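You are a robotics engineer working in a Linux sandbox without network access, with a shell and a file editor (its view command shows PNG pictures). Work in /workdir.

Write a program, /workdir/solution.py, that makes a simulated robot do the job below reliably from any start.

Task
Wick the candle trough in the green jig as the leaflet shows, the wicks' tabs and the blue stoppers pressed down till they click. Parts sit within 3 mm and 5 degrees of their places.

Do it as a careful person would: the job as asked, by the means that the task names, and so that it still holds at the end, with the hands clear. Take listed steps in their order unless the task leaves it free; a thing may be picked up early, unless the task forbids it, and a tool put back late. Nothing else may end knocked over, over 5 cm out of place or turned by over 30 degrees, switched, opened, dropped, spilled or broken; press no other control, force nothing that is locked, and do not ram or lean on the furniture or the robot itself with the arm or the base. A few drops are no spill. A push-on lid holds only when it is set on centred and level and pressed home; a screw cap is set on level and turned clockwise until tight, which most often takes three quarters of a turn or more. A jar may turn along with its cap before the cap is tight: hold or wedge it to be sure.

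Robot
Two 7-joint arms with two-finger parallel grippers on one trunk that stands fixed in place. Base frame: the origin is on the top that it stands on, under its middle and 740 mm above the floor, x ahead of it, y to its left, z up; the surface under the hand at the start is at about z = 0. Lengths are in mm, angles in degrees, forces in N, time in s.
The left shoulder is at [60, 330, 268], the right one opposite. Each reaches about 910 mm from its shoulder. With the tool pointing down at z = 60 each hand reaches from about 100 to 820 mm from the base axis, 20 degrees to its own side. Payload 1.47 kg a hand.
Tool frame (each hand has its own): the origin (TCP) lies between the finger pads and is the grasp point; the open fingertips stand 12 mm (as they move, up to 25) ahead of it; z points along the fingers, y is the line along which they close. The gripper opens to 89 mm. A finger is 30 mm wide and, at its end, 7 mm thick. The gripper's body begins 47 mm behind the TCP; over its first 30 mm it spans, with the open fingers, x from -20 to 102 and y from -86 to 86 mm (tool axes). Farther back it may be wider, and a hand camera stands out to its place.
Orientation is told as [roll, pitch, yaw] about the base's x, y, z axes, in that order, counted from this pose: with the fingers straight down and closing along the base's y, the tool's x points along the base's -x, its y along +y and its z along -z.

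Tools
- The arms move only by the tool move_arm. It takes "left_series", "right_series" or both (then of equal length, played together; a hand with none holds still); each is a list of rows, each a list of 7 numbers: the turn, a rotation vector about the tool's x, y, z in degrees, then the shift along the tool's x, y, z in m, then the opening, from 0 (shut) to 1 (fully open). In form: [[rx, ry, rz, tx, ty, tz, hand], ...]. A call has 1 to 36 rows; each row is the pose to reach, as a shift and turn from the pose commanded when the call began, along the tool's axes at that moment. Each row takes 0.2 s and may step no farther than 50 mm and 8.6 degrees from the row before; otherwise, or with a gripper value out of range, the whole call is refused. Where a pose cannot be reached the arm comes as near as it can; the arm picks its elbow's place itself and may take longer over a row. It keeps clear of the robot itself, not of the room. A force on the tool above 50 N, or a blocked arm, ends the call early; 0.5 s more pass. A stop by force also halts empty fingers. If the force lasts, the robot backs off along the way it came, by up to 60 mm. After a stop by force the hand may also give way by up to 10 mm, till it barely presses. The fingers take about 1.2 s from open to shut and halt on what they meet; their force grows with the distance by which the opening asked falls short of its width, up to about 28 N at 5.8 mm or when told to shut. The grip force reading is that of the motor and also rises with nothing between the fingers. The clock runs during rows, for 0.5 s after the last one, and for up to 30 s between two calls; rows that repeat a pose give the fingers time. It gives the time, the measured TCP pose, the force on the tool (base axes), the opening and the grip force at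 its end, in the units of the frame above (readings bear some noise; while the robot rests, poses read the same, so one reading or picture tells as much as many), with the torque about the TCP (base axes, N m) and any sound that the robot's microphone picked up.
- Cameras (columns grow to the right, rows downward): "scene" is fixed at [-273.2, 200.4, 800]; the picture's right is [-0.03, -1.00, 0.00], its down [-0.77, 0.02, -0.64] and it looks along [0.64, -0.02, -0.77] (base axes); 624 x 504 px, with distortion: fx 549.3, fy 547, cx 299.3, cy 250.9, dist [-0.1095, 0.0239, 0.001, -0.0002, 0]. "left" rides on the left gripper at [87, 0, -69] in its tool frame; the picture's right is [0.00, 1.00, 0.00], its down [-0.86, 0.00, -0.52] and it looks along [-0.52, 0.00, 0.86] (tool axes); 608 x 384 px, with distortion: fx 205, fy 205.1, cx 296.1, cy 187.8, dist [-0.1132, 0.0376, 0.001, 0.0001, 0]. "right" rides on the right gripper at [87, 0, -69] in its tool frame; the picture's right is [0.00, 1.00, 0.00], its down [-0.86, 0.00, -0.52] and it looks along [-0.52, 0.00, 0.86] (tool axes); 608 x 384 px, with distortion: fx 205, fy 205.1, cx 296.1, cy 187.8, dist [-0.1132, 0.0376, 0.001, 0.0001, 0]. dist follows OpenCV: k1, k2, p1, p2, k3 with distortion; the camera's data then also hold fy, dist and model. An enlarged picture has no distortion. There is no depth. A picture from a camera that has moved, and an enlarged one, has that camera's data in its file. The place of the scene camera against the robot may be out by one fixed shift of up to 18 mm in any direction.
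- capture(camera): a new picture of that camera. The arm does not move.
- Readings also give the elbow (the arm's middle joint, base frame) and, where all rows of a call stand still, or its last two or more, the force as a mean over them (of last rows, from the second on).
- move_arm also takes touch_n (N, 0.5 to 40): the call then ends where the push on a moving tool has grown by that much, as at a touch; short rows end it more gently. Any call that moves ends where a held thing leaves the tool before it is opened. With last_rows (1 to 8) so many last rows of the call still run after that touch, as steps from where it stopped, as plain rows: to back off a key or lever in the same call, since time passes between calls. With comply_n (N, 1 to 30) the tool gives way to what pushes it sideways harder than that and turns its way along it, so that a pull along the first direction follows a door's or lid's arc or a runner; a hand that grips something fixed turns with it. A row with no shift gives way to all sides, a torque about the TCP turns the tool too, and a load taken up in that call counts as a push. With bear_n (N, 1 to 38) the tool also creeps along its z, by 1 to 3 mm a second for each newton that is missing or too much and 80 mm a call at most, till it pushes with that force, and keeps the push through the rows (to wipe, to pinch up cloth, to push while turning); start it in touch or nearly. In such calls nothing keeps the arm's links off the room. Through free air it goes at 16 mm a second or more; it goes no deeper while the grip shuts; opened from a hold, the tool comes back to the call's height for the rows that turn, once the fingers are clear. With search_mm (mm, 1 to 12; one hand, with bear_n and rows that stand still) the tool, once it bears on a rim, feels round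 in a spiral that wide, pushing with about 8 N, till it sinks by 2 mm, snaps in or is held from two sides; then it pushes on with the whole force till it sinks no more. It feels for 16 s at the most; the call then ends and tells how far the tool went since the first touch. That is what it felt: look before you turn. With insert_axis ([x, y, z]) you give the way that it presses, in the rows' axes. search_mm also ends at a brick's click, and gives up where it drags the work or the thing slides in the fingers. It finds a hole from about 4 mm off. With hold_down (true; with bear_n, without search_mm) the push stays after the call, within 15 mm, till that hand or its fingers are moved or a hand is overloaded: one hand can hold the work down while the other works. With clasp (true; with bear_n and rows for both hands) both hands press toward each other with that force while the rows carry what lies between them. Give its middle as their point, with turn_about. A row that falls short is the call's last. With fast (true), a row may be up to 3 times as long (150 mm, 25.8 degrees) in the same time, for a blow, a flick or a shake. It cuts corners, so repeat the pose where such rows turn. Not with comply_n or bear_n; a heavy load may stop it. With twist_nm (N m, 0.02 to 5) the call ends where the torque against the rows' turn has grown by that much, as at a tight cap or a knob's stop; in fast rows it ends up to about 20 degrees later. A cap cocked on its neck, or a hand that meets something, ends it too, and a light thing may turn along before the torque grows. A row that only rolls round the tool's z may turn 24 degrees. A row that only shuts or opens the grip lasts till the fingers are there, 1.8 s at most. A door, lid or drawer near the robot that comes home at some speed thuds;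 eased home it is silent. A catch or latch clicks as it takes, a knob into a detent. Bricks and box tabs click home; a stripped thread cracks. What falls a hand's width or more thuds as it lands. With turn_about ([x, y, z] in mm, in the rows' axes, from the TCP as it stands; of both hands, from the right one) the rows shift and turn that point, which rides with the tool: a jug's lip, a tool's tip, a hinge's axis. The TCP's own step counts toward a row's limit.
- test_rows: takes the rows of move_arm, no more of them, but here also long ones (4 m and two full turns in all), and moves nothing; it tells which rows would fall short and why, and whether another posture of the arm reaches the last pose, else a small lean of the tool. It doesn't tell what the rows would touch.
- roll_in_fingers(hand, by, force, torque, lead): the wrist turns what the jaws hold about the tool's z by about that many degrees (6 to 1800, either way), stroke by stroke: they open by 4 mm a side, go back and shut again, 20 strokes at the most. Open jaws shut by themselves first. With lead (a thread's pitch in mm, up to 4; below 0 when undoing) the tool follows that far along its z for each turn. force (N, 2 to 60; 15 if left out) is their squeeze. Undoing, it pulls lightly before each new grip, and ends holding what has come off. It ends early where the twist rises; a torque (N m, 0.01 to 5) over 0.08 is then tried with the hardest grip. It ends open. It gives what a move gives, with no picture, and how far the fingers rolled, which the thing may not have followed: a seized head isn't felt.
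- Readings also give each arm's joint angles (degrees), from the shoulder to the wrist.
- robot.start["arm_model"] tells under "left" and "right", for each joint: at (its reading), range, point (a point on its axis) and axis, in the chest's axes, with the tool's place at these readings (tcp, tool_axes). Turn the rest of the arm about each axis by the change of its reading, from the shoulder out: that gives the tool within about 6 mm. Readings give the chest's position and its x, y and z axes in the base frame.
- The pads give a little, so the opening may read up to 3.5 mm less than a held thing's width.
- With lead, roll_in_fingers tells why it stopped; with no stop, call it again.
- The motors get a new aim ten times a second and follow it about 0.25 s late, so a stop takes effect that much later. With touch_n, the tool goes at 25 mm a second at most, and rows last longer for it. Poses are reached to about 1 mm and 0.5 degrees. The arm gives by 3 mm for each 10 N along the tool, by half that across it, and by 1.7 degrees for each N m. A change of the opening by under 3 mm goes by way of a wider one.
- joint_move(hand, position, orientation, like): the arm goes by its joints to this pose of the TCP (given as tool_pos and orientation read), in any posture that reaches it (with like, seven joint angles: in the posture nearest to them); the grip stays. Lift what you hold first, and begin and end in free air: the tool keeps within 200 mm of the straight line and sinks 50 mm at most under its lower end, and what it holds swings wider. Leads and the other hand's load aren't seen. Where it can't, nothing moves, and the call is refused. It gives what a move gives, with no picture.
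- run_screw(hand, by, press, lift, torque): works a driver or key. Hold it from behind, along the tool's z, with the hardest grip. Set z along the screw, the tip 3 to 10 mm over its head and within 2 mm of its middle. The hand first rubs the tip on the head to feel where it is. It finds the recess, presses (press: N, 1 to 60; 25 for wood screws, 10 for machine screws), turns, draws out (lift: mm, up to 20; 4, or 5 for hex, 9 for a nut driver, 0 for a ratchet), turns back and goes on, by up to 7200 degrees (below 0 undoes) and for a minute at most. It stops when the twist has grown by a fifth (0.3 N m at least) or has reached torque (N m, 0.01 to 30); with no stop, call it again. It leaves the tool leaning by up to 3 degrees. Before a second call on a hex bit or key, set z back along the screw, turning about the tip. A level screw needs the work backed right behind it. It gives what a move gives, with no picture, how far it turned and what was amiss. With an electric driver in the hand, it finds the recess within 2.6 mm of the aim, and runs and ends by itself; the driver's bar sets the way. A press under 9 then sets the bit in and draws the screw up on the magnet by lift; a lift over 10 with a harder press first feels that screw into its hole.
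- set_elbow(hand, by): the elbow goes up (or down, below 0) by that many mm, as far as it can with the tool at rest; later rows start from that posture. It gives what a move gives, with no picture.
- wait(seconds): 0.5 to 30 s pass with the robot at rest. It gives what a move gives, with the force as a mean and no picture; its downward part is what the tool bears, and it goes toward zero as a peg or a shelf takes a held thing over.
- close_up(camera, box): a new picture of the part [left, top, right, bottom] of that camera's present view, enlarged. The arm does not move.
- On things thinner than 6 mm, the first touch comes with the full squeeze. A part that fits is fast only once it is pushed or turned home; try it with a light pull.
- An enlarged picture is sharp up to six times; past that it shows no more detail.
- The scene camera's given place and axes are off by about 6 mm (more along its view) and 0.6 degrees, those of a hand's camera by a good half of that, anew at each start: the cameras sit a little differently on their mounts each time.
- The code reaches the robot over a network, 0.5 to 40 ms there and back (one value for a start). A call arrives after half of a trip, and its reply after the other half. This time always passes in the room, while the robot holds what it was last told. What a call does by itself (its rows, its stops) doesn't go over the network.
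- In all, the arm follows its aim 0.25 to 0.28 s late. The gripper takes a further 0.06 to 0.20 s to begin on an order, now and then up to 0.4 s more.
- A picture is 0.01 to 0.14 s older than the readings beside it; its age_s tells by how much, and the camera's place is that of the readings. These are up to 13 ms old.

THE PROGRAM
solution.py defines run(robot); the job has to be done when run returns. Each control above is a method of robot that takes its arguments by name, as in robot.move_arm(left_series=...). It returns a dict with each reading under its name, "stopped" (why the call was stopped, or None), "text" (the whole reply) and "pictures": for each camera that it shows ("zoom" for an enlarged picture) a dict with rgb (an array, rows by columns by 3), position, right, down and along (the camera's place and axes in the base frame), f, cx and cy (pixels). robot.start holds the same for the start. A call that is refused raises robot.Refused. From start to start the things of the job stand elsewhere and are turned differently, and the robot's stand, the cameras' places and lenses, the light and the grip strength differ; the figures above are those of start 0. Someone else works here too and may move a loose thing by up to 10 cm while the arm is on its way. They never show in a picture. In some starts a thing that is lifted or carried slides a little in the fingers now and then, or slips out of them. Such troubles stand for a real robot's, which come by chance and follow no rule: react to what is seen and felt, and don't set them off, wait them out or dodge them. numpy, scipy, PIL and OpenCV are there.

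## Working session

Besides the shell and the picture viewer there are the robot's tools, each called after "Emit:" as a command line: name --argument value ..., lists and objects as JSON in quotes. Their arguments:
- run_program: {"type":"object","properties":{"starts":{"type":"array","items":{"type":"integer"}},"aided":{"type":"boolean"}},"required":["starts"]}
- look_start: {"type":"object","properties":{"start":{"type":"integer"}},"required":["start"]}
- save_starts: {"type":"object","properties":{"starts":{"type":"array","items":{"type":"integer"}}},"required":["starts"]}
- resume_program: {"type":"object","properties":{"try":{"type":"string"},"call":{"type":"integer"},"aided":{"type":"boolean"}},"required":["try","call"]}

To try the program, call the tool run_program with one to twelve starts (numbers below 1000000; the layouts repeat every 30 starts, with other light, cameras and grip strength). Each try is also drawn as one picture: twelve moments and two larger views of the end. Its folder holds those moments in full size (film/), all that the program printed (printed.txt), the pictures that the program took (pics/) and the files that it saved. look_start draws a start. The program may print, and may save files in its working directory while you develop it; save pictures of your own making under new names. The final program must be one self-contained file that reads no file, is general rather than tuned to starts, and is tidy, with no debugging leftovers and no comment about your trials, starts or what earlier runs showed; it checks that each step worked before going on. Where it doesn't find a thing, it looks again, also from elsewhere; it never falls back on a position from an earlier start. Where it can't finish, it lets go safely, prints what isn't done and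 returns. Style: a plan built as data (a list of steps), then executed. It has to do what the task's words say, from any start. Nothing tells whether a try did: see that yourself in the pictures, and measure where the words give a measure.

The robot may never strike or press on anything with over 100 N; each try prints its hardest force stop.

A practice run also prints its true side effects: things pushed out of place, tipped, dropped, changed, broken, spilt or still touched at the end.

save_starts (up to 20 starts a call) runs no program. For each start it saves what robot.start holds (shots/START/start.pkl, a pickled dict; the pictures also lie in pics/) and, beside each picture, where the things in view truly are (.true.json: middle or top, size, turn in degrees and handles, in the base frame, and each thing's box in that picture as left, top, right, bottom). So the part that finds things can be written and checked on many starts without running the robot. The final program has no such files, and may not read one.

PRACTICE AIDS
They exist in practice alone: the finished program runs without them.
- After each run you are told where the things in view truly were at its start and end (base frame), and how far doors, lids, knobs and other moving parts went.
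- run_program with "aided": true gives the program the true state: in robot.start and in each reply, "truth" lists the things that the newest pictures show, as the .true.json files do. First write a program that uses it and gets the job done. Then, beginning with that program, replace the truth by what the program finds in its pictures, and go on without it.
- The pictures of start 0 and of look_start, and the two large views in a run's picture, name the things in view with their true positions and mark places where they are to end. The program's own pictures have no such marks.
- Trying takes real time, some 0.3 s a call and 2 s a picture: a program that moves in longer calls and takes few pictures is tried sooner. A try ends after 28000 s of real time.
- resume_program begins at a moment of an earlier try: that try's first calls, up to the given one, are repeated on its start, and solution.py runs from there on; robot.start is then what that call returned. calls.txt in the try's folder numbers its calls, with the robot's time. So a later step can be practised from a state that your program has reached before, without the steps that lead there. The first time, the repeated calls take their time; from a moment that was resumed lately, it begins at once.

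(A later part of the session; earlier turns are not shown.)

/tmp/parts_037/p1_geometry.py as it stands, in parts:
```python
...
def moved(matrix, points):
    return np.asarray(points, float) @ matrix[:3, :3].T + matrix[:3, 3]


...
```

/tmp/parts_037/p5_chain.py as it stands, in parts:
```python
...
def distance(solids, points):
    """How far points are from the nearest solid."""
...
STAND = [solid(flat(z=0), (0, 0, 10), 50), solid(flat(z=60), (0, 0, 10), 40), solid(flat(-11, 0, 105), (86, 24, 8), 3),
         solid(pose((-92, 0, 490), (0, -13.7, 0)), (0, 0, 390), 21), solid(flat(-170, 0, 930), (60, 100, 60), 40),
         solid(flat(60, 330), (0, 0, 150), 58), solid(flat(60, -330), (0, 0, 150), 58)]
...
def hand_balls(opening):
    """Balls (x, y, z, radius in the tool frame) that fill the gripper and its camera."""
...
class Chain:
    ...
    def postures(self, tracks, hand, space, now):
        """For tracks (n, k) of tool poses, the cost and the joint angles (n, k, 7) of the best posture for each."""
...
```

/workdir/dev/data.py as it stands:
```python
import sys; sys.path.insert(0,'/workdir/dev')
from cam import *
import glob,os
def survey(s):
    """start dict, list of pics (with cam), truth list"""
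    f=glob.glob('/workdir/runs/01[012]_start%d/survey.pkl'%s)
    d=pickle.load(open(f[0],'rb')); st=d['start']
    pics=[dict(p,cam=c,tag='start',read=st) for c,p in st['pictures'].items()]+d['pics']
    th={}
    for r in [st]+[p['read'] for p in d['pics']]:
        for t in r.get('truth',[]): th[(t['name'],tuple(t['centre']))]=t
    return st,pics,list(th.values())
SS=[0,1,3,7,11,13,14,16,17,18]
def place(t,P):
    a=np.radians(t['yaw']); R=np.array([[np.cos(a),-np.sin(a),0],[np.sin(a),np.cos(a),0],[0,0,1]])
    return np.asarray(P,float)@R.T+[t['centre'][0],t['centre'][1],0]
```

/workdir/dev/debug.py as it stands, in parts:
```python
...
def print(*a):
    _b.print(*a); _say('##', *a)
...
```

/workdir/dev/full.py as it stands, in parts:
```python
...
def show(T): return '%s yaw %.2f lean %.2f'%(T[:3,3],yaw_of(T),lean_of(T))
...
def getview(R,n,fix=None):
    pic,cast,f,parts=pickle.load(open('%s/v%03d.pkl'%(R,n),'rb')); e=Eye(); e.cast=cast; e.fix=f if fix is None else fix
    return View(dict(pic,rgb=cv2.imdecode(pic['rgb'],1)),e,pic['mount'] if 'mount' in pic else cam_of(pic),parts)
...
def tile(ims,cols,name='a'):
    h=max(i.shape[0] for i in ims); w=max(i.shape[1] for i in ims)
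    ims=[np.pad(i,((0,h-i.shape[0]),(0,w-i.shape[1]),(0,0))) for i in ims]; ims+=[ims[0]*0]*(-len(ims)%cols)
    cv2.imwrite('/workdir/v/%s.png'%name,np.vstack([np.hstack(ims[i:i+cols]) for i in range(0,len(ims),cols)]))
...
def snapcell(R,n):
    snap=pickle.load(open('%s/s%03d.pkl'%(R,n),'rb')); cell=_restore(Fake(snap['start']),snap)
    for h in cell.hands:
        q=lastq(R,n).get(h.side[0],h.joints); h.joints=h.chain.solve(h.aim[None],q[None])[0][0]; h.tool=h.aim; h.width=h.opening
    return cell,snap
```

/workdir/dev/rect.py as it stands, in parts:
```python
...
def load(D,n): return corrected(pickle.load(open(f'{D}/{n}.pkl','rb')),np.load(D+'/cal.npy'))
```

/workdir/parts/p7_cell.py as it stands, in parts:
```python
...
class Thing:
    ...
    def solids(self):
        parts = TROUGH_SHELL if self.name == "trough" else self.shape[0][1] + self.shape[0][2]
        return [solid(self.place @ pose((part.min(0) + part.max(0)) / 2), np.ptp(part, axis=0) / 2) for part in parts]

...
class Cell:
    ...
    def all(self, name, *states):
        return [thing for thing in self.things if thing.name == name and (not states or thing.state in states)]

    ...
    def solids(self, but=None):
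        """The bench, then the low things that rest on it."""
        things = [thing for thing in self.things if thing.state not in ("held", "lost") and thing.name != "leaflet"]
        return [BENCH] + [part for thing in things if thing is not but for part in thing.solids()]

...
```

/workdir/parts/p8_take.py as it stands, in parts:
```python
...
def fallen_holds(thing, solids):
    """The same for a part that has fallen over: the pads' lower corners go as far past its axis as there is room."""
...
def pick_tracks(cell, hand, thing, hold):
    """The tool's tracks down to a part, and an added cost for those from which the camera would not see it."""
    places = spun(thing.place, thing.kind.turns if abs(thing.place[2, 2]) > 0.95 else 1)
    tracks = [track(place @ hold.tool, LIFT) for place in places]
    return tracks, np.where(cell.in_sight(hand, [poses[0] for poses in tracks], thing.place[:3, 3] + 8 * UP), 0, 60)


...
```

```bash
cd /workdir && cat parts/p1_geometry.py parts/p4_fit.py; dev/lg.sh 040_start218 | head -60; ls runs/040_start218
```

```text
"""Wick the candle trough: trough into the jig, three wicks, centring bar, three stoppers.

Lengths are in mm and angles in degrees. A pose is a 4 x 4 matrix in the base frame.
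"""
import itertools
import re
from collections import Counter, namedtuple

import cv2
import numpy as np
from scipy.sparse.csgraph import dijkstra
from scipy.spatial.distance import cdist
from scipy.spatial.transform import Rotation

# ---------------------------------------------------------------- geometry

UP = np.array([0.0, 0.0, 1.0])
FINGERS_DOWN = np.diag([-1.0, 1.0, -1.0, 1.0])
inv = np.linalg.inv
norm = np.linalg.norm


class Trouble(Exception):
    """A step did not go as planned; it may be worth another try."""


class Slipped(Trouble):
    """The held thing has left the fingers."""


class Hopeless(Exception):
    """The job can't be finished."""


def pose(shift=(0, 0, 0), turn=(0, 0, 0)):
    """The pose with this shift and this rotation vector."""
    matrix = np.eye(4)
    matrix[:3, :3] = Rotation.from_rotvec(turn, degrees=True).as_matrix()
    matrix[:3, 3] = shift
    return matrix


def flat(x=0.0, y=0.0, z=0.0, yaw=0.0):
    return pose((x, y, z), (0, 0, yaw))


def raised(matrix, by):
    return flat(z=by) @ matrix


def moved(matrix, points):
    return np.asarray(points, float) @ matrix[:3, :3].T + matrix[:3, 3]


def turn_of(matrix):
    return Rotation.from_matrix(matrix[..., :3, :3]).as_rotvec(degrees=True)


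def yaw_of(matrix):
    return np.degrees(np.arctan2(matrix[1, 0], matrix[0, 0]))


def lean_of(matrix):
    return np.degrees(np.arccos(np.clip(matrix[..., 2, 2], -1, 1)))


def tilt_of(tool):
    """How far the fingers are from pointing straight down."""
    return 180 - lean_of(tool)


def pointing(point, axis):
    """The pose at a point whose z is along an axis and whose y is level."""
    yaw, lean = np.degrees([np.arctan2(axis[1], axis[0]), np.arccos(axis[2] / norm(axis))])
    return flat(*point, yaw) @ pose(turn=(0, lean, 0))


def apart(a, b):
    return norm(a[:3, 3] - b[:3, 3])


def ramp(value, low, high):
    return np.clip((value - low) / (high - low), 0, 1)


def box(xs, ys, zs):
    """The corners of a box."""
    return np.array(list(itertools.product(xs, ys, zs)), float)


def ring(radius, z, x=0.0):
    angle = np.linspace(0, 2 * np.pi, 48, endpoint=False)
    return np.column_stack([x + radius * np.cos(angle), radius * np.sin(angle), np.full(48, z)])


# ---------------------------------------------------------------- fine fit of outlines

def rounded(length, width, radius, z):
    """The outline of a rectangle with round corners."""
    arc = ring(radius, z)[1::2]
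    return arc + np.sign(arc) * (length / 2 - radius, width / 2 - radius, 0)


def turned_part(*profile, x=0.0):
    """The hull of a round part, from pairs of radius and height."""
    return np.vstack([ring(radius, z, x) for radius, z in profile])


SEATS = (-55, 0, 55)  # where the rings, the wicks and the bar's holes lie along the jig
SLOTS = (-45, 0, 45)  # where the parts stand along their holders
PLATE_TOP, RING_FLOOR, POCKET_FLOOR, BAR_TOP, WICK_LENGTH = 12.0, 17.0, 58.0, 66.0, 90.0
WICK_TOP = RING_FLOOR + WICK_LENGTH
POSTS = [box((side * 92, side * 125.5), (-24, 24), (12, 68)) for side in (-1, 1)]
GUIDES = [box((a * 52, a * 72), (b * 28.5, b * 40), (12, 22)) for a in (-1, 1) for b in (-1, 1)]
EARS = [box((side * 128, side * 152), (-14, 14), (0, 9)) for side in (-1, 1)]
TROUGH_SHELL = [box((-90, 90), (-28, 28), (0, 5)), *(box((-90, 90), (y, y + 4), (0, 46)) for y in (-28, 24)),
                *(box((x, x + 4), (-28, 28), (0, 46)) for x in (-90, 86))]
TAB, STEM = turned_part((9.55, 0), (9.55, 1)), turned_part((1.25, 9), (1.25, WICK_LENGTH))
STOPPER = turned_part((7.5, 0), (7.5, 12), (6.5, 13))
SPIGOT = turned_part((3.2, -5), (3.8, 0))

# A shape is a list of layers (colour, convex parts, parts that hide them), with its origin in the middle of its foot.
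# The colour None stands for any edge, a leading minus for a hole in that colour.
SHAPES = {
    "jig": [("green", [box((-129.5, 129.5), (-44.5, 44.5), (0, 11.7)), *POSTS], GUIDES + EARS)],
    "trough": [("purple", [np.vstack([rounded(178, 54, 7, 0), rounded(180, 56, 8, 1.5),
                                      rounded(180, 56, 8, 44.5), rounded(178, 54, 7, 46)])], [])],
    "bar": [("pale", [box((-115, 115), (-11, 11), (0, 8))], []), ("-pale", [ring(4.3, 7.5, x) for x in SEATS], [])],
    "wick": [(None, [TAB], [STEM]), ("bright", [STEM], [])],
    "tip": [(None, [turned_part((1.25, -9), (1.25, 0))], [turned_part((1.25, -30), (1.25, -8))]),
            ("bright", [ring(1.25, 0)], [])],
    "stopper": [("blue", [STOPPER, SPIGOT], [])],
    "wick holder": [("tan", [box((-70, 70), (-24, 24), (0, 14))], [])],
    "pockets": [("-tan", [ring(10.2, 14, x) for x in SLOTS], [])],
    "stopper holder": [("tan", [box((-70, 70), (-20, 20), (0, 14))], [])],
    "leaflet": [("pale", [np.vstack([box((-210, 210), (-96, 96), (0,)), box((-210, 210), (52,), (265,))])], [])],
}


def bodies(name, place):
    """The convex parts of a thing where it stands."""
    return [moved(place, part) for part in SHAPES[name][0][1] + SHAPES[name][0][2]]


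def outline(view, place, layer, sight):
    """Points on the visible outline of a layer, in its own frame, with their outward normals in the picture."""
    colour, parts, blockers = layer
    points, ahead = [], []
    for part in parts:
        local = moved(inv(view.camera) @ place, part)
        rays = (local[:, :2] / np.maximum(local[:, 2:], 5)).astype("f4")
        corners = part[cv2.convexHull(rays, returnPoints=False)[:, 0]]
        steps = np.roll(corners, -1, 0) - corners
        lengths = norm(steps, axis=1)
        marks = np.linspace(0, lengths.sum(), 602)[1:-1]
        edge = np.searchsorted(np.cumsum(lengths), marks)
        tangents = steps[edge] / lengths[edge, None]
        points.append(corners[edge] + (marks - np.cumsum(lengths)[edge] + lengths[edge])[:, None] * tangents)
        ahead.append(points[-1] + lengths.sum() / 601 * tangents)
    points = np.vstack(points)
    pixels, depth = view.project(moved(place, points))
    steps = view.project(moved(place, np.vstack(ahead)))[0] - pixels
    lengths = norm(steps, axis=1) + 1e-9
    normals = steps[:, ::-1] * (1, -1) / lengths[:, None]
    ranges = norm(moved(place, points) - view.camera[:3, 3], axis=1)
    free = depth > 5
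    for side in (-3, 3):
        free &= sample(sight, (pixels + side * normals)[None])[0] > ranges
    if len(parts + blockers) > 1:
        own = view.cover([moved(place, part) for part in parts + blockers])
        free &= sample(own, (pixels + 3 * normals)[None])[0] > 0.8 * FAR
    run = np.cumsum(lengths * free)
    keep = np.diff(run // np.clip(run[-1] / 200, 2, 7), prepend=0) > 0
    return points[keep], normals[keep] * (-1 if colour and colour[0] == "-" else 1)


def edge_strength(view, colour, pixels, normals):
    """How much the picture looks like a layer's edge at pixels (n, k, 2) with normals (n, 2), from 0 to 1."""
    normals = normals[:, None]
    inner, outer = (sample(view.rgb, pixels + by * normals) for by in (-0.8, 0.8))
    change = inner[..., 2] - outer[..., 2] if colour == "bright" else abs(inner - outer).mean(2)
    contrast = np.maximum(change, 0) / (inner.mean(2) + outer.mean(2) + 40)
    strength = contrast / (contrast + 0.04) * (np.minimum(inner.max(2), outer.max(2)) > 0)
    if colour in (None, "bright"):
        return strength
    inner, outer, beyond = (sample(view.colours[colour.lstrip("-")], pixels + by * normals) for by in (-2.5, 2.5, 6))
    return strength * ramp(inner - np.maximum(outer, beyond * (colour[0] != "-")), -0.05, 0.6)


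def find_edges(view, place, shape, sight, reach, jointly):
    """Outline points, their normals, the pixels of the edges found within reach (mm) and the strength of those."""
    layers = [(layer[0], *outline(view, place, layer, sight)) for layer in shape]
    layers = [(colour, points, normals, view.project(moved(place, points))[0])
              for colour, points, normals in layers if len(points)]
    if not layers:
        return np.zeros((0, 3)), np.zeros((0, 2)), np.zeros((0, 2)), np.zeros(0)
    points, normals, pixels = (np.vstack([layer[i] for layer in layers]) for i in (1, 2, 3))
    span = max(2.5, reach * view.focal[0] / np.median(view.project(moved(place, points))[1]))
    if jointly:
        steps = np.linspace(-span, span, min(61, int(span * 1.3) | 1))
        shifts = np.dstack(np.meshgrid(steps, steps)).reshape(1, -1, 2)
        total = sum(edge_strength(view, colour, at[:, None] + shifts, out).sum(0) for colour, _, out, at in layers)
        best = (total * (1 - 0.1 * norm(shifts[0], axis=1) / span)).argmax()
        return points, normals, pixels + shifts[0, best], np.full(len(points), 0.5)
    steps = np.arange(-span, span + 0.1, 0.25 if span < 12 else 0.5)
    strength = np.vstack([edge_strength(view, colour, at[:, None] + steps[:, None] * out[:, None], out)
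                          for colour, _, out, at in layers])
    peak = (strength * (1 - 0.25 * abs(steps) / span)).argmax(1)
    height = strength[np.arange(len(peak)), peak]
    mass = np.maximum(strength - 0.75 * height[:, None], 0) * (abs(steps - steps[peak, None]) < 2) + 1e-9
    offset = mass @ steps / mass.sum(1)
    return points, normals, pixels + offset[:, None] * normals, height


FLAT = (20, 20, 0, 0, 0, 10)  # how far a thing that lies flat may be from a guess: shifts, then turns
ROUND = (20, 20, 0, 0, 0, 0)
CAMERA_PLAY = (4, 4, 5, 0.5, 0.5, 0.5)
BLOOM = 0.15  # how much larger or smaller than it is a thing may look


def fit(shape, guess, views, play=FLAT, reach=12.0, hiding=(), pivot=None, calibrate=False):
    """The pose at which a shape's outline matches the views, and the share of the outline that was seen to match.

    play is about the axes of pivot. With calibrate, how the views' camera sits is fitted as well.
    """
    pivot = guess if pivot is None else pivot
    spread = np.r_[play, CAMERA_PLAY if calibrate else np.zeros(6), BLOOM]
    free = np.nonzero(spread)[0]
    sights = [view.sight(hiding) for view in views]

    def unpack(values):
        values = values * spread
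        return pivot @ pose(values[:3], values[3:6]) @ inv(pivot) @ guess, pose(values[6:9], values[9:12])

    def misfit(values):
        place, fix = unpack(values)
        errors = []
        for view, (points, normals, found, _) in zip(views, edges):
            pixels, depth = view.project(moved(place, points), view.mount @ fix if calibrate else None)
            errors.append(((pixels - found) * normals).sum(1) + values[12] * BLOOM * view.focal[0] / depth)
        return np.concatenate(errors)

    values = np.zeros(13)
    for stage, span in enumerate([reach, *(s for s in (8, 5, 3, 2) if s < reach), 1.2, 0.8, 0.6]):
        estimate = unpack(values)[0]
        edges = [find_edges(view, estimate, shape, sight, span, stage == 0) for view, sight in zip(views, sights)]
        strength = np.concatenate([edge[3] for edge in edges])
        if len(strength) < 12:
            return guess, 0.0
        for _ in range(4):
            errors = misfit(values)
            slopes = np.column_stack([(misfit(values + 1e-3 * np.eye(13)[i]) - errors) / 1e-3 for i in free])
            scale = max(0.7, 1.5 * np.median(abs(errors[strength >= min(0.15, strength.max())])))
            weights = ramp(strength, 0.08, 0.45) / (1 + (errors / scale) ** 2) / (3 * scale ** 2)
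            values[free] -= np.linalg.solve(slopes.T @ (weights[:, None] * slopes) + np.eye(len(free)),
                                            slopes.T @ (weights * errors) + values[free])
        if calibrate:
            views[0].eye.fix = unpack(values)[1]
    return unpack(values)[0], float(np.mean((strength > 0.2) & (abs(misfit(values)) < 1.5)))


def ends_match(view, place, layer):
    """The share of a long part's visible ends at which its colour stops; its sides would match further along too."""
    points, normals = outline(view, place, layer, view.sight(()))
    ends = abs(points[:, 0]) > layer[1][0][:, 0].max() - 2
    if not ends.any():
        return 1.0
    pixels, depth = view.project(moved(place, points[ends]))
    steps = 7 * view.focal[0] / depth[:, None] * normals[ends]
    inner, outer = sample(view.colours[layer[0]], np.array([pixels - steps, pixels + steps]), 0.5)
    return ((inner - outer > 0.25).sum() + 2) / (ends.sum() + 2)
 164 the wick left the fingers
 183 look_round h104 [118.79 -56.29 0. ] 110 4
 209 look_round h117 [ 81.07 -45.1 10. ] 65.0 4
 217 stray wick True fallen [ 81.21 -44.88 29.94] lean 68 truth [75.0 -43.0 32.0]
 381 no hand can take the wick and seat it
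 771 Stopped as the wick could not be put in. Not done: wick bar stopper stopper stopper
 779 real time 779
calls.txt
f001.pkl
f001_0.jpg
f001_1.jpg
f001_2.jpg
f001_3.jpg
f002.pkl
f002_0.jpg
f002_1.jpg
f002_2.jpg
f002_3.jpg
f002_4.jpg
f002_5.jpg
f003.pkl
f003_0.jpg
f004.pkl
f004_0.jpg
f005.pkl
f005_0.jpg
f006.pkl
f006_0.jpg
f007.pkl
f007_0.jpg
f008.pkl
f008_0.jpg
f008_1.jpg
f009.pkl
f009_0.jpg
f010.pkl
f010_0.jpg
f011.pkl
f011_0.jpg
f012.pkl
f012_0.jpg
f012_1.jpg
f012_2.jpg
f012_3.jpg
f013.pkl
f013_0.jpg
f013_1.jpg
f013_2.jpg
f013_3.jpg
f014.pkl
f014_0.jpg
f014_1.jpg
f014_2.jpg
f014_3.jpg
f015.pkl
f015_0.jpg
f015_1.jpg
f015_2.jpg
f015_3.jpg
f015_4.jpg
f015_5.jpg
f016.pkl
f016_0.jpg
f017.pkl
f017_0.jpg
f018.pkl
f018_0.jpg
f019.pkl
f019_0.jpg
f020.pkl
f020_0.jpg
f021.pkl
f021_0.jpg
f022.pkl
f022_0.jpg
f023.pkl
f023_0.jpg
film
film.png
h104.pkl
h117.pkl
log.txt
pics
printed.txt
s010.pkl
s076.pkl
s091.pkl
s176.pkl
s212.pkl
s213.pkl
s214.pkl
s215.pkl
s216.pkl
s217.pkl
s218.pkl
s219.pkl
s220.pkl
s221.pkl
s222.pkl
s223.pkl
s224.pkl
s225.pkl
s226.pkl
solution.py
v001.pkl
v002.pkl
v003.pkl
v004.pkl
v005.pkl
v006.pkl
v007.pkl
v008.pkl
v009.pkl
v010.pkl
v011.pkl
v012.pkl
v013.pkl
v014.pkl
v015.pkl
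v016.pkl
v017.pkl
v018.pkl
v019.pkl
v020.pkl
v021.pkl
v022.pkl
v023.pkl
v024.pkl
v025.pkl
v026.pkl
v027.pkl
v028.pkl
v029.pkl
v030.pkl
v031.pkl
v032.pkl
v033.pkl
v034.pkl
v035.pkl
v036.pkl
v037.pkl
v038.pkl
v039.pkl
v040.pkl
v041.pkl
v042.pkl
v043.pkl
v044.pkl
```

```bash
cd /workdir && cat runs/040_start218/printed.txt | tail -40 | cut -c1-220; cat > /tmp/a.py <<'E'
exec(open('/workdir/dev/full.py').read())
R='runs/040_start218'
d=pickle.load(open(R+'/h117.pkl','rb'))
ims=[]
for n in d['views']:
    v=getview(R,n); im=np.ascontiguousarray(np.clip(v.rgb*1.2,0,255).astype('u1')[:,:,::-1]); ims.append(im)
tile(ims,2)
cell,snap=snapcell(R,212)
for t in cell.things: print(t.name,t.state,show(t.place))
E
python /tmp/a.py
```

```text
the wick left the fingers; trying again
no hand can take the wick and seat it; trying again
no hand can take the wick and seat it; trying again
no hand can take the wick and seat it; trying again
no hand can take the wick and seat it; trying again
no hand can take the wick and seat it; trying again
no hand can take the wick and seat it; trying again
no hand can take the wick and seat it; trying again
no hand can take the wick and seat it; trying again
no hand can take the wick and seat it; trying again
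no hand can take the wick and seat it; trying again
no hand can take the wick and seat it; trying again
no hand can take the wick and seat it; trying again
no hand can take the wick and seat it; trying again
no hand can take the wick and seat it; trying again
Stopped, as the wick could not be put in. Not done: wick, bar, stopper, stopper, stopper
real time 779
leaflet loose [621.35  60.64   0.  ] yaw -133.70 lean 0.00
jig loose [327.43 202.84   0.  ] yaw 44.93 lean 0.00
trough seated [327.41 202.85  12.  ] yaw -134.65 lean 0.00
bar loose [472. 480.  12.] yaw 56.00 lean 0.00
wick holder loose [161.37 -44.56  -0.  ] yaw 14.38 lean 0.00
wick fallen [121.49 -55.32  12.8 ] yaw 165.47 lean 67.61
wick seated [366.06 241.98  17.  ] yaw -74.65 lean 0.00
wick seated [327.41 202.85  17.  ] yaw -74.65 lean 0.00
stopper holder loose [ 96. 160.   0.] yaw 16.00 lean 0.00
stopper loose [ 52.74 147.6   14.  ] yaw 16.00 lean 0.00
stopper loose [ 96. 160.  14.] yaw 16.00 lean 0.00
stopper loose [139.26 172.4   14.  ] yaw 16.00 lean 0.00
```

View /workdir/v/a.png

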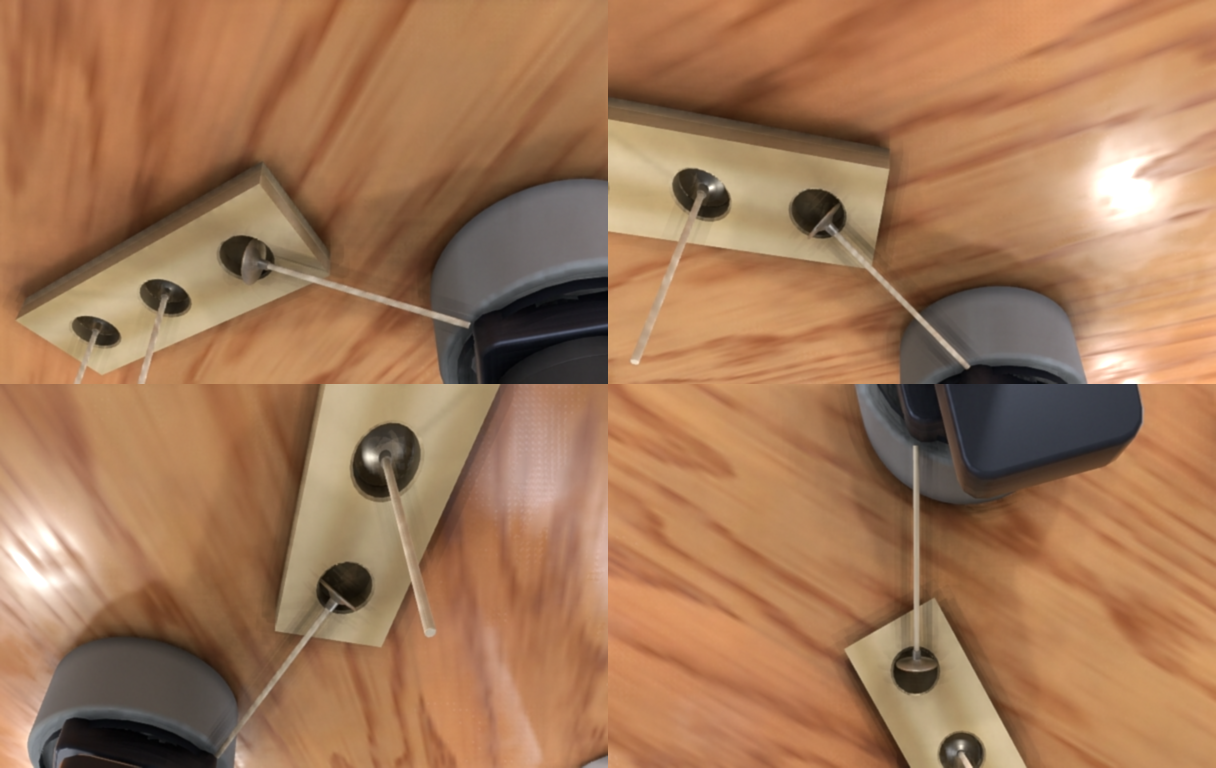

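```bash
cd /workdir && cat > /tmp/a.py <<'E'
exec(open('/workdir/dev/full.py').read())
R='runs/040_start218'
cell,snap=snapcell(R,212)
w=cell.all('wick','fallen')[0]
holds=list(fallen_holds(w,cell.solids(but=w)))
print(len(holds))
for h in holds:
    T=w.place@h.tool
    out=[]
    for hand in cell.hands:
        tracks,extra=pick_tracks(cell,hand,w,h)
        space=cell.space(hand,True)
        c,j=hand.chain.postures(np.array(tracks),hand_balls(h.kind.opening),space,None)
        out.append(c.min())
    B=hand_balls(24); 
    d=min((distance(STAND,moved(t,B[:,:3]))-B[:,3]).min() for t in tracks[0])
    print('%.0f'%h.cost,T[:3,3],'z',T[:3,2],'x',T[:3,0],np.array(out),'stand %.1f'%d)
E
python /tmp/a.py | head -130; grep -n "heard\|joint\|move_" runs/040_start218/log.txt | sed -n '70,100p' | cut -c1-170
```

```text
104
17 [ 90.16 -47.2   44.62] z [-0.  0. -1.] x [-0.97  0.25  0.  ] [inf inf] stand -19.2
19 [ 94.52 -48.33  44.62] z [-0.  0. -1.] x [-0.97  0.25  0.  ] [inf inf] stand -17.2
19 [ 85.81 -46.07  44.62] z [-0.  0. -1.] x [-0.97  0.25  0.  ] [inf inf] stand -20.5
22 [ 98.88 -49.46  44.62] z [-0.  0. -1.] x [-0.97  0.25  0.  ] [inf inf] stand -14.7
22 [ 81.45 -44.94  44.62] z [-0.  0. -1.] x [-0.97  0.25  0.  ] [inf inf] stand -21.0
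22 [ 93.95 -48.18  46.32] z [ 0.25 -0.06 -0.97] x [-0.94  0.24 -0.26] [inf inf] stand -29.1
22 [ 86.38 -46.22  46.32] z [-0.25  0.06 -0.97] x [-0.94  0.24  0.26] [inf inf] stand -2.6
22 [ 88.76 -46.84  46.64] z [ 0.48 -0.13 -0.87] x [-0.84  0.22 -0.5 ] [inf inf] stand -36.0
22 [ 91.57 -47.57  46.64] z [-0.48  0.13 -0.87] x [-0.84  0.22  0.5 ] [inf inf] stand -2.5
22 [ 83.67 -45.52  45.57] z [ 0.68 -0.18 -0.71] x [-0.68  0.18 -0.71] [inf inf] stand -57.3
22 [ 96.66 -48.89  45.57] z [-0.68  0.18 -0.71] x [-0.68  0.18  0.71] [inf inf] stand -1.0
22 [ 80.5  -44.7   44.11] z [ 0.79 -0.21 -0.57] x [-0.56  0.14 -0.82] [inf inf] stand -54.7
22 [ 99.83 -49.71  44.11] z [-0.79  0.21 -0.57] x [-0.56  0.14  0.82] [inf inf] stand 1.3
17 [ 90.16 -47.2   44.62] z [-0.  0. -1.] x [ 0.97 -0.25 -0.  ] [inf inf] stand -10.3
19 [ 85.81 -46.07  44.62] z [-0.  0. -1.] x [ 0.97 -0.25 -0.  ] [inf inf] stand -14.5
19 [ 94.52 -48.33  44.62] z [-0.  0. -1.] x [ 0.97 -0.25 -0.  ] [inf inf] stand -6.0
22 [ 81.45 -44.94  44.62] z [-0.  0. -1.] x [ 0.97 -0.25 -0.  ] [inf inf] stand -18.8
22 [ 98.88 -49.46  44.62] z [-0.  0. -1.] x [ 0.97 -0.25 -0.  ] [inf inf] stand -1.6
22 [ 86.38 -46.22  46.32] z [-0.25  0.06 -0.97] x [ 0.94 -0.24 -0.26] [inf inf] stand -1.9
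22 [ 93.95 -48.18  46.32] z [ 0.25 -0.06 -0.97] x [ 0.94 -0.24  0.26] [inf inf] stand -24.3
22 [ 91.57 -47.57  46.64] z [-0.48  0.13 -0.87] x [ 0.84 -0.22 -0.5 ] [inf inf] stand -2.5
22 [ 88.76 -46.84  46.64] z [ 0.48 -0.13 -0.87] x [ 0.84 -0.22  0.5 ] [inf inf] stand -36.0
22 [ 96.66 -48.89  45.57] z [-0.68  0.18 -0.71] x [ 0.68 -0.18 -0.71] [inf inf] stand -1.0
22 [ 83.67 -45.52  45.57] z [ 0.68 -0.18 -0.71] x [ 0.68 -0.18  0.71] [inf inf] stand -57.3
22 [ 99.83 -49.71  44.11] z [-0.79  0.21 -0.57] x [ 0.56 -0.14 -0.82] [inf inf] stand 1.3
22 [ 80.5  -44.7   44.11] z [ 0.79 -0.21 -0.57] x [ 0.56 -0.14  0.82] [inf inf] stand -54.7
17 [ 76.74 -43.72  50.34] z [-0.  0. -1.] x [-0.97  0.25  0.  ] [inf inf] stand -22.3
19 [ 81.09 -44.85  50.34] z [-0.  0. -1.] x [-0.97  0.25  0.  ] [inf inf] stand -21.3
19 [ 72.38 -42.59  50.34] z [-0.  0. -1.] x [-0.97  0.25  0.  ] [inf inf] stand -24.0
22 [ 85.45 -45.98  50.34] z [-0.  0. -1.] x [-0.97  0.25  0.  ] [inf inf] stand -20.6
22 [ 68.03 -41.46  50.34] z [-0.  0. -1.] x [-0.97  0.25  0.  ] [inf inf] stand -24.8
22 [ 80.52 -44.7   52.03] z [ 0.25 -0.06 -0.97] x [-0.94  0.24 -0.26] [inf inf] stand -29.2
22 [ 72.96 -42.74  52.03] z [-0.25  0.06 -0.97] x [-0.94  0.24  0.26] [inf inf] stand -12.7
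22 [ 75.33 -43.36  52.36] z [ 0.48 -0.13 -0.87] x [-0.84  0.22 -0.5 ] [inf inf] stand -38.7
22 [ 78.14 -44.09  52.36] z [-0.48  0.13 -0.87] x [-0.84  0.22  0.5 ] [inf inf] stand -11.3
22 [ 70.24 -42.04  51.28] z [ 0.68 -0.18 -0.71] x [-0.68  0.18 -0.71] [inf inf] stand -55.2
22 [ 83.24 -45.41  51.28] z [-0.68  0.18 -0.71] x [-0.68  0.18  0.71] [inf inf] stand -10.6
22 [ 67.07 -41.22  49.82] z [ 0.79 -0.21 -0.57] x [-0.56  0.14 -0.82] [inf inf] stand -58.6
22 [ 86.41 -46.23  49.82] z [-0.79  0.21 -0.57] x [-0.56  0.14  0.82] [inf inf] stand -10.0
17 [ 76.74 -43.72  50.34] z [-0.  0. -1.] x [ 0.97 -0.25 -0.  ] [inf inf] stand -19.7
19 [ 72.38 -42.59  50.34] z [-0.  0. -1.] x [ 0.97 -0.25 -0.  ] [inf inf] stand -22.0
19 [ 81.09 -44.85  50.34] z [-0.  0. -1.] x [ 0.97 -0.25 -0.  ] [inf inf] stand -16.5
22 [ 68.03 -41.46  50.34] z [-0.  0. -1.] x [ 0.97 -0.25 -0.  ] [inf inf] stand -22.7
22 [ 85.45 -45.98  50.34] z [-0.  0. -1.] x [ 0.97 -0.25 -0.  ] [inf inf] stand -12.8
22 [ 72.96 -42.74  52.03] z [-0.25  0.06 -0.97] x [ 0.94 -0.24 -0.26] [inf inf] stand -10.8
22 [ 80.52 -44.7   52.03] z [ 0.25 -0.06 -0.97] x [ 0.94 -0.24  0.26] [inf inf] stand -23.4
22 [ 78.14 -44.09  52.36] z [-0.48  0.13 -0.87] x [ 0.84 -0.22 -0.5 ] [inf inf] stand -11.3
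22 [ 75.33 -43.36  52.36] z [ 0.48 -0.13 -0.87] x [ 0.84 -0.22  0.5 ] [inf inf] stand -38.7
22 [ 83.24 -45.41  51.28] z [-0.68  0.18 -0.71] x [ 0.68 -0.18 -0.71] [inf inf] stand -10.6
22 [ 70.24 -42.04  51.28] z [ 0.68 -0.18 -0.71] x [ 0.68 -0.18  0.71] [inf inf] stand -55.2
22 [ 86.41 -46.23  49.82] z [-0.79  0.21 -0.57] x [ 0.56 -0.14 -0.82] [inf inf] stand -10.0
22 [ 67.07 -41.22  49.82] z [ 0.79 -0.21 -0.57] x [ 0.56 -0.14  0.82] [inf inf] stand -58.6
17 [ 63.31 -40.24  56.05] z [-0.  0. -1.] x [-0.97  0.25  0.  ] [inf inf] stand -25.0
19 [ 67.67 -41.37  56.05] z [-0.  0. -1.] x [-0.97  0.25  0.  ] [inf inf] stand -25.0
19 [ 58.96 -39.11  56.05] z [-0.  0. -1.] x [-0.97  0.25  0.  ] [inf inf] stand -27.3
22 [ 72.02 -42.5   56.05] z [-0.  0. -1.] x [-0.97  0.25  0.  ] [inf inf] stand -24.0
22 [ 54.6  -37.98  56.05] z [-0.  0. -1.] x [-0.97  0.25  0.  ] [inf inf] stand -28.5
22 [ 67.09 -41.22  57.75] z [ 0.25 -0.06 -0.97] x [-0.94  0.24 -0.26] [inf inf] stand -26.2
22 [ 59.53 -39.26  57.75] z [-0.25  0.06 -0.97] x [-0.94  0.24  0.26] [inf inf] stand -20.5
22 [ 61.91 -39.88  58.07] z [ 0.48 -0.13 -0.87] x [-0.84  0.22 -0.5 ] [inf inf] stand -50.9
22 [ 64.72 -40.61  58.07] z [-0.48  0.13 -0.87] x [-0.84  0.22  0.5 ] [inf inf] stand -14.8
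22 [ 56.82 -38.56  57.  ] z [ 0.68 -0.18 -0.71] x [-0.68  0.18 -0.71] [inf inf] stand -54.8
22 [ 69.81 -41.93  57.  ] z [-0.68  0.18 -0.71] x [-0.68  0.18  0.71] [inf inf] stand -14.1
22 [ 53.65 -37.73  55.53] z [ 0.79 -0.21 -0.57] x [-0.56  0.14 -0.82] [inf inf] stand -47.8
22 [ 72.98 -42.75  55.53] z [-0.79  0.21 -0.57] x [-0.56  0.14  0.82] [inf inf] stand -13.5
17 [ 63.31 -40.24  56.05] z [-0.  0. -1.] x [ 0.97 -0.25 -0.  ] [inf inf] stand -18.8
19 [ 58.96 -39.11  56.05] z [-0.  0. -1.] x [ 0.97 -0.25 -0.  ] [inf inf] stand -23.2
19 [ 67.67 -41.37  56.05] z [-0.  0. -1.] x [ 0.97 -0.25 -0.  ] [inf inf] stand -17.0
22 [ 54.6  -37.98  56.05] z [-0.  0. -1.] x [ 0.97 -0.25 -0.  ] [inf inf] stand -26.1
22 [ 72.02 -42.5   56.05] z [-0.  0. -1.] x [ 0.97 -0.25 -0.  ] [inf inf] stand -16.6
22 [ 59.53 -39.26  57.75] z [-0.25  0.06 -0.97] x [ 0.94 -0.24 -0.26] [inf inf] stand -15.2
22 [ 67.09 -41.22  57.75] z [ 0.25 -0.06 -0.97] x [ 0.94 -0.24  0.26] [inf inf] stand -26.2
22 [ 64.72 -40.61  58.07] z [-0.48  0.13 -0.87] x [ 0.84 -0.22 -0.5 ] [inf inf] stand -14.8
22 [ 61.91 -39.88  58.07] z [ 0.48 -0.13 -0.87] x [ 0.84 -0.22  0.5 ] [inf inf] stand -50.9
22 [ 69.81 -41.93  57.  ] z [-0.68  0.18 -0.71] x [ 0.68 -0.18 -0.71] [inf inf] stand -14.1
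22 [ 56.82 -38.56  57.  ] z [ 0.68 -0.18 -0.71] x [ 0.68 -0.18  0.71] [inf inf] stand -54.8
22 [ 72.98 -42.75  55.53] z [-0.79  0.21 -0.57] x [ 0.56 -0.14 -0.82] [inf inf] stand -13.5
22 [ 53.65 -37.73  55.53] z [ 0.79 -0.21 -0.57] x [ 0.56 -0.14  0.82] [inf inf] stand -47.8
17 [ 49.89 -36.76  61.76] z [-0.  0. -1.] x [-0.97  0.25  0.  ] [inf inf] stand -29.0
19 [ 54.24 -37.89  61.76] z [-0.  0. -1.] x [-0.97  0.25  0.  ] [inf inf] stand -28.7
19 [ 45.53 -35.63  61.76] z [-0.  0. -1.] x [-0.97  0.25  0.  ] [inf inf] stand -27.9
22 [ 58.6  -39.02  61.76] z [-0.  0. -1.] x [-0.97  0.25  0.  ] [inf inf] stand -27.2
22 [ 41.18 -34.5   61.76] z [-0.  0. -1.] x [-0.97  0.25  0.  ] [inf inf] stand -25.8
22 [ 53.67 -37.74  63.46] z [ 0.25 -0.06 -0.97] x [-0.94  0.24 -0.26] [inf inf] stand -24.0
22 [ 46.11 -35.78  63.46] z [-0.25  0.06 -0.97] x [-0.94  0.24  0.26] [inf inf] stand -24.0
22 [ 48.48 -36.4   63.78] z [ 0.48 -0.13 -0.87] x [-0.84  0.22 -0.5 ] [inf inf] stand -56.4
22 [ 51.29 -37.12  63.78] z [-0.48  0.13 -0.87] x [-0.84  0.22  0.5 ] [inf inf] stand -14.8
22 [ 43.39 -35.08  62.71] z [ 0.68 -0.18 -0.71] x [-0.68  0.18 -0.71] [inf inf] stand -57.1
22 [ 56.39 -38.44  62.71] z [-0.68  0.18 -0.71] x [-0.68  0.18  0.71] [inf inf] stand -14.7
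22 [ 40.22 -34.25  61.25] z [ 0.79 -0.21 -0.57] x [-0.56  0.14 -0.82] [inf inf] stand -45.4
22 [ 59.55 -39.27  61.25] z [-0.79  0.21 -0.57] x [-0.56  0.14  0.82] [inf inf] stand -14.7
17 [ 49.89 -36.76  61.76] z [-0.  0. -1.] x [ 0.97 -0.25 -0.  ] [inf inf] stand -24.1
19 [ 45.53 -35.63  61.76] z [-0.  0. -1.] x [ 0.97 -0.25 -0.  ] [inf inf] stand -24.1
19 [ 54.24 -37.89  61.76] z [-0.  0. -1.] x [ 0.97 -0.25 -0.  ] [inf inf] stand -24.1
22 [ 41.18 -34.5   61.76] z [-0.  0. -1.] x [ 0.97 -0.25 -0.  ] [inf inf] stand -24.1
22 [ 58.6  -39.02  61.76] z [-0.  0. -1.] x [ 0.97 -0.25 -0.  ] [inf inf] stand -23.6
22 [ 46.11 -35.78  63.46] z [-0.25  0.06 -0.97] x [ 0.94 -0.24 -0.26] [inf inf] stand -24.0
22 [ 53.67 -37.74  63.46] z [ 0.25 -0.06 -0.97] x [ 0.94 -0.24  0.26] [inf inf] stand -24.0
22 [ 51.29 -37.12  63.78] z [-0.48  0.13 -0.87] x [ 0.84 -0.22 -0.5 ] [inf inf] stand -14.8
22 [ 48.48 -36.4   63.78] z [ 0.48 -0.13 -0.87] x [ 0.84 -0.22  0.5 ] [inf inf] stand -56.4
22 [ 56.39 -38.44  62.71] z [-0.68  0.18 -0.71] x [ 0.68 -0.18 -0.71] [inf inf] stand -14.7
22 [ 43.39 -35.08  62.71] z [ 0.68 -0.18 -0.71] x [ 0.68 -0.18  0.71] [inf inf] stand -57.1
22 [ 59.55 -39.27  61.25] z [-0.79  0.21 -0.57] x [ 0.56 -0.14 -0.82] [inf inf] stand -14.7
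22 [ 40.22 -34.25  61.25] z [ 0.79 -0.21 -0.57] x [ 0.56 -0.14  0.82] [inf inf] stand -45.4
91: 256 139 joint r t204 [319.4, 138.8, 210.9] [  0  15 -97] F [0.6, -0.3, 0.1] w 89.0 q [ 60   4  -1 119   9  43 -29] dq 2   
93: 263 142 move_ r t210 [319.4, 139.3, 211.0] [  0  15 -97] F [0.6, 0.5, -0.2] w 24.6 n1   
94: 264 143 joint r t211 [161.2, -44.0, 211.1] [  0   0 -75] F [0.1, 0.7, 1.0] w 24.6 q [ 72 -33  -2 150  -1  63 -33] dq 2   
96: 270 147 move_ r t215 [161.9, -43.4, 132.7] [  0   0 -75] F [-0.1, -0.5, -0.2] w 24.6 n7   
98: 274 150 move_ r t219 [161.0, -44.6, 96.8] [  0   0 -75] F [-0.5, -0.2, -0.2] w 24.6 n6 touch 4  
100: 279 153 move_ r t222 [161.1, -44.6, 96.4] [  0   0 -76] F [0.8, 0.1, -0.2] w 2.4 n1   
101: 281 154 move_ r t225 [161.5, -44.3, 196.4] [  0   0 -76] F [1.1, -0.5, 0.2] w 2.4 n8   
102: 283 155 joint r t226 [225.5, 66.2, 249.6] [  0   0 -76] F [0.4, 0.5, -0.5] w 2.4 q [ 71  -8  -3 123   0  66 -37] dq 1   
103: 284 156 joint r t228 [297.0, 167.4, 256.2] [  0   0 -76] F [-0.6, -1.1, 0.2] w 2.4 q [ 68  15  -4  94   1  71 -40] dq 2   
104: 286 157 joint r t229 [366.3, 241.7, 217.8] [  0   0 -75] F [0.9, -0.3, 0.1] w 2.4 q [ 64  38  -3  65   2  77 -44] dq 1   
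106: 292 161 move_ r t236 [365.8, 242.2, 113.6] [  0   0 -75] F [0.4, -0.4, 0.8] w 2.4 n8 touch 8  
107: 294 162 move_ r t236 [366.9, 243.4, 113.7] [  0   0 -75] F [0.5, -0.1, 0.8] w 2.4 n1   
108: 294 163 move_ r t237 [367.0, 243.6, 114.7] [  0   0 -75] F [-0.9, 0.8, -0.2] w 2.4 n1   
109: 295 164 move_ r t238 [367.1, 242.5, 114.8] [  0   0 -75] F [-0.7, 0.5, -0.4] w 2.4 n1   
110: 296 165 move_ r t239 [365.8, 243.6, 114.7] [  0   0 -75] F [0.7, -0.2, -1.0] w 2.4 n1   
111: 297 166 move_ r t239 [366.0, 242.2, 113.3] [  0   0 -75] F [0.8, 0.1, -0.2] w 2.4 n1   
112: 298 167 move_ r t240 [367.2, 242.9, 113.8] [  0   0 -75] F [0.8, -0.7, 0.0] w 2.4 n1   
113: 298 168 move_ r t241 [366.2, 243.3, 114.1] [  0   0 -75] F [0.1, -1.1, -1.2] w 2.4 n1   
114: 299 169 move_ r t242 [366.3, 243.2, 114.1] [  0   0 -75] F [0.5, 0.3, -0.2] w 2.4 n1   
115: 300 170 move_ r t242 [366.2, 243.2, 112.8] [  0   0 -75] F [0.4, 0.5, 0.3] w 2.4 n2   
116: 301 171 move_ r t243 [366.3, 243.2, 110.5] [  0   0 -75] F [-0.3, 0.3, -0.5] w 2.4 n2   
117: 302 172 move_ r t244 [366.3, 243.3, 109.5] [  0   0 -75] F [-0.6, 0.1, -0.1] w 2.4 n2   
118: 303 173 move_ r t245 [366.5, 243.3, 108.6] [  0   0 -75] F [-0.4, 0.0, 0.7] w 2.4 n2   
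119: 304 174 move_ r t246 [366.3, 243.1, 107.5] [  0   0 -75] F [1.6, -0.7, 2.0] w 2.4 n2   heard: snap
120: 304 175 move_ r t247 [365.1, 242.9, 106.4] [  0   0 -75] F [0.0, 0.1, -0.2] w 15.9 n1   
121: 305 176 move_ r t250 [365.8, 243.4, 218.3] [  0   0 -75] F [0.1, 0.3, -0.2] w 15.9 n9   
123: 308 177 move_ r t252 [365.8, 243.3, 218.1] [  0   0 -75] F [-0.4, 0.4, 0.0] w 23.8 n1   
124: 309 178 joint r t253 [319.5, 167.0, 254.8] [  0  -1 -75] F [-0.1, -0.4, 0.2] w 23.8 q [ 63  17   0  91  -1  73 -42] dq 1   
125: 310 179 joint r t254 [264.7, 69.5, 254.9] [  0  -1 -76] F [0.1, 0.0, -0.3] w 23.8 q [ 63  -5   1 118  -1  67 -41] dq 4   
126: 311 180 joint r t256 [205.0, -33.9, 211.8] [  0   0 -76] F [0.0, 1.0, -0.7] w 23.8 q [ 66 -26  -2 145  -1  62 -39] dq 2   
128: 314 184 move_ r t260 [204.5, -33.6, 133.1] [  0   0 -76] F [-1.1, 0.1, 0.0] w 23.8 n7   
```

```bash
cd /workdir && ls runs | awk -F_ '{print $1}' | uniq -c | tail -14 | tr '\n' ' '; echo; for r in runs/039_* runs/040_*; do echo "$r: $(grep -v 'real time' $r/printed.txt | sed 's/; trying again//' | uniq -c | tr '\n' '|' | sed 's/  */ /g' | cut -c1-200)"; done; cat dev/t_stray.py | head -60; cat dev/t_moved.py
```

```text
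      1 025       1 026       1 027       4 028      12 029      12 030      12 031       1 032      12 033      10 036       8 037      12 038      12 039      12 040 
runs/039_start210:  1 The trough is wicked.|
runs/039_start213:  1 The trough is wicked.|
runs/039_start215:  1 The trough is wicked.|
runs/039_start216:  1 the trough is not where it was| 1 The trough is wicked.|
runs/039_start219:  2 the bar left the fingers| 1 The trough is wicked.|
runs/039_start221:  1 The trough is wicked.|
runs/039_start223:  1 The trough is wicked.|
runs/039_start224:  1 the stopper left the fingers| 1 The trough is wicked.|
runs/039_start225:  1 the trough is not where it was| 1 the wick left the fingers| 1 The trough is wicked.|
runs/039_start226:  1 the trough does not sit right| 1 The trough is wicked.|
runs/039_start228:  1 The trough is wicked.|
runs/039_start229:  1 The trough is wicked.|
runs/040_start211:  1 the trough left the fingers| 1 the fingers did not close on the trough| 1 the bar left the fingers| 1 The trough is wicked.|
runs/040_start212:  1 The trough is wicked.|
runs/040_start214:  1 The trough is wicked.|
runs/040_start217:  1 The trough is wicked.|
runs/040_start218:  1 the wick left the fingers| 14 no hand can take the wick and seat it| 1 Stopped, as the wick could not be put in. Not done: wick, bar, stopper, stopper, stopper|
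runs/040_start222:  1 The trough is wicked.|
runs/040_start226:  1 The trough is wicked.|
runs/040_start227:  1 the stopper left the fingers| 1 The trough is wicked.|
runs/040_start241:  1 The trough is wicked.|
runs/040_start247:  1 Not seen in place: wick|
runs/040_start253:  1 the wick left the fingers| 1 The trough is wicked.|
runs/040_start258:  1 The trough is wicked.|
exec(open('/workdir/dev/full.py').read())
def hunt(f):
    d=pickle.load(open(f,'rb')); R=os.path.dirname(f); snap=pickle.load(open(sorted(glob.glob(R+'/s*.pkl'))[0],'rb')); cell=_restore(Fake(snap['start']),snap)
    for t,(n,p,s) in zip(cell.things,d['things']): t.place,t.state=p,s
    lost=[t for t in cell.things if t.state=='lost']
    return cell,d,[getview(R,k) for k in d['views']],lost
def truth_of(cell,d,name):
    T=[np.array(t['centre']) for t in d['truth'] if t['name']==('trough wick' if name=='wick' else 'wick stopper')]
    known=[moved(t.place,(0,0,45 if name=='wick' else 4)) for t in cell.all(name,'loose','seated')]
    return [p for p in T if all(norm(p-k)>6 for k in known)]
if __name__=='__main__':
  for f in sorted(glob.glob(sys.argv[1])):
    cell,d,V,lost=hunt(f)
    if not lost or lost[0].name!='wick' or len(V)<2: continue
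    T=truth_of(cell,d,'wick'); G=stray_wicks(Sighting(cell,'wick',V,d['middle']),d['middle'],d['span'])
    c=moved(G[0],(0,0,45)) if G else None
    e=min([norm(c-p) for p in T],default=-1) if G else -2
    if not 0<=e<8: print(f[-22:],d['span'],'err %.0f'%e,c,T,flush=True)
    else: print('.',end='',flush=True)
exec(open('/workdir/dev/full.py').read())
import re
def cell_of(s):
    f=[g for k in (s,s+30,s+60,s+90,s+120) for g in glob.glob('/workdir/runs/03?_start%d/s01[0-9].pkl'%k)]
    if not f: return None
    snap=pickle.load(open(sorted(f)[-1],'rb')); cell=_restore(Fake(snap['start']),snap)
    for h in cell.hands: h.joints=h.chain.solve(h.aim[None],h.joints[None],40)[0][0]; h.tool=h.aim
    return cell
def cloud(t):
    pts=np.vstack(t.shape[0][1]+t.shape[0][2]); lo,hi=pts.min(0),pts.max(0)
    if t.name=='bar': lo,hi=lo-(0,14,12),hi+(0,14,0)
    return moved(t.place,box(np.linspace(lo[0],hi[0],25),np.linspace(lo[1],hi[1],7),np.linspace(lo[2]+2,hi[2],3)))
rng=np.random.default_rng(int(sys.argv[1])); N=int(sys.argv[2]); names=sys.argv[3].split(','); bad=Counter(); tot=Counter(); out=[]
for s in range(20):
    cell=cell_of(s)
    if not cell: continue
    for name in names:
        name=name.replace('_',' '); T=cell.one(name); P0=T.place
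        part=name.split()[0]; step=[st for st in PLAN if st.part==part][0]
        k=0
        while k<N:
            a=rng.uniform(0,2*np.pi); r=rng.uniform(40,100)
            cell.shift(T,flat(r*np.cos(a),r*np.sin(a))@P0@flat(yaw=rng.uniform(-5,5)))
            others=[p for t in cell.things if t is not T and t.holder is not T and t.name!='leaflet' for p in t.solids()]
            L=cell.one('leaflet').place
            C=cloud(T)
            if distance(others+STAND+cell.walls+[solid(L,(210,96,200))],C).min()<5 or (abs(moved(inv(cell.bench),C)[:,:2])>cell.half).any(): continue
            k+=1
            for thing in cell.all(part)[::2]:
                t0=time.time(); tot[name]+=1
                ok=next(iter(ways_to_take(cell,step,thing,Counter())),None) if 'ways_to_take' in globals() else choose(cell,thing,list(standing_holds(thing)),release_places(step,thing,seat_of(cell,step)),Counter())
                if not ok:
                    bad[name]+=1; c=thing.place[:3,3]+20*UP
                    print(s,name,show(thing.place),'leaflet %.0f stand %.0f wall %.0f others %.0f'%tuple(distance(x,C).min() for x in ([solid(L,(210,96,200))],STAND,cell.walls,others)),'%.1fs'%(time.time()-t0),flush=True)
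                    out.append((s,name,T.place.copy()))
        cell.shift(T,P0)
print(bad,tot); pickle.dump(out,open('/tmp/moved_%s.pkl'%sys.argv[1],'wb'))
```

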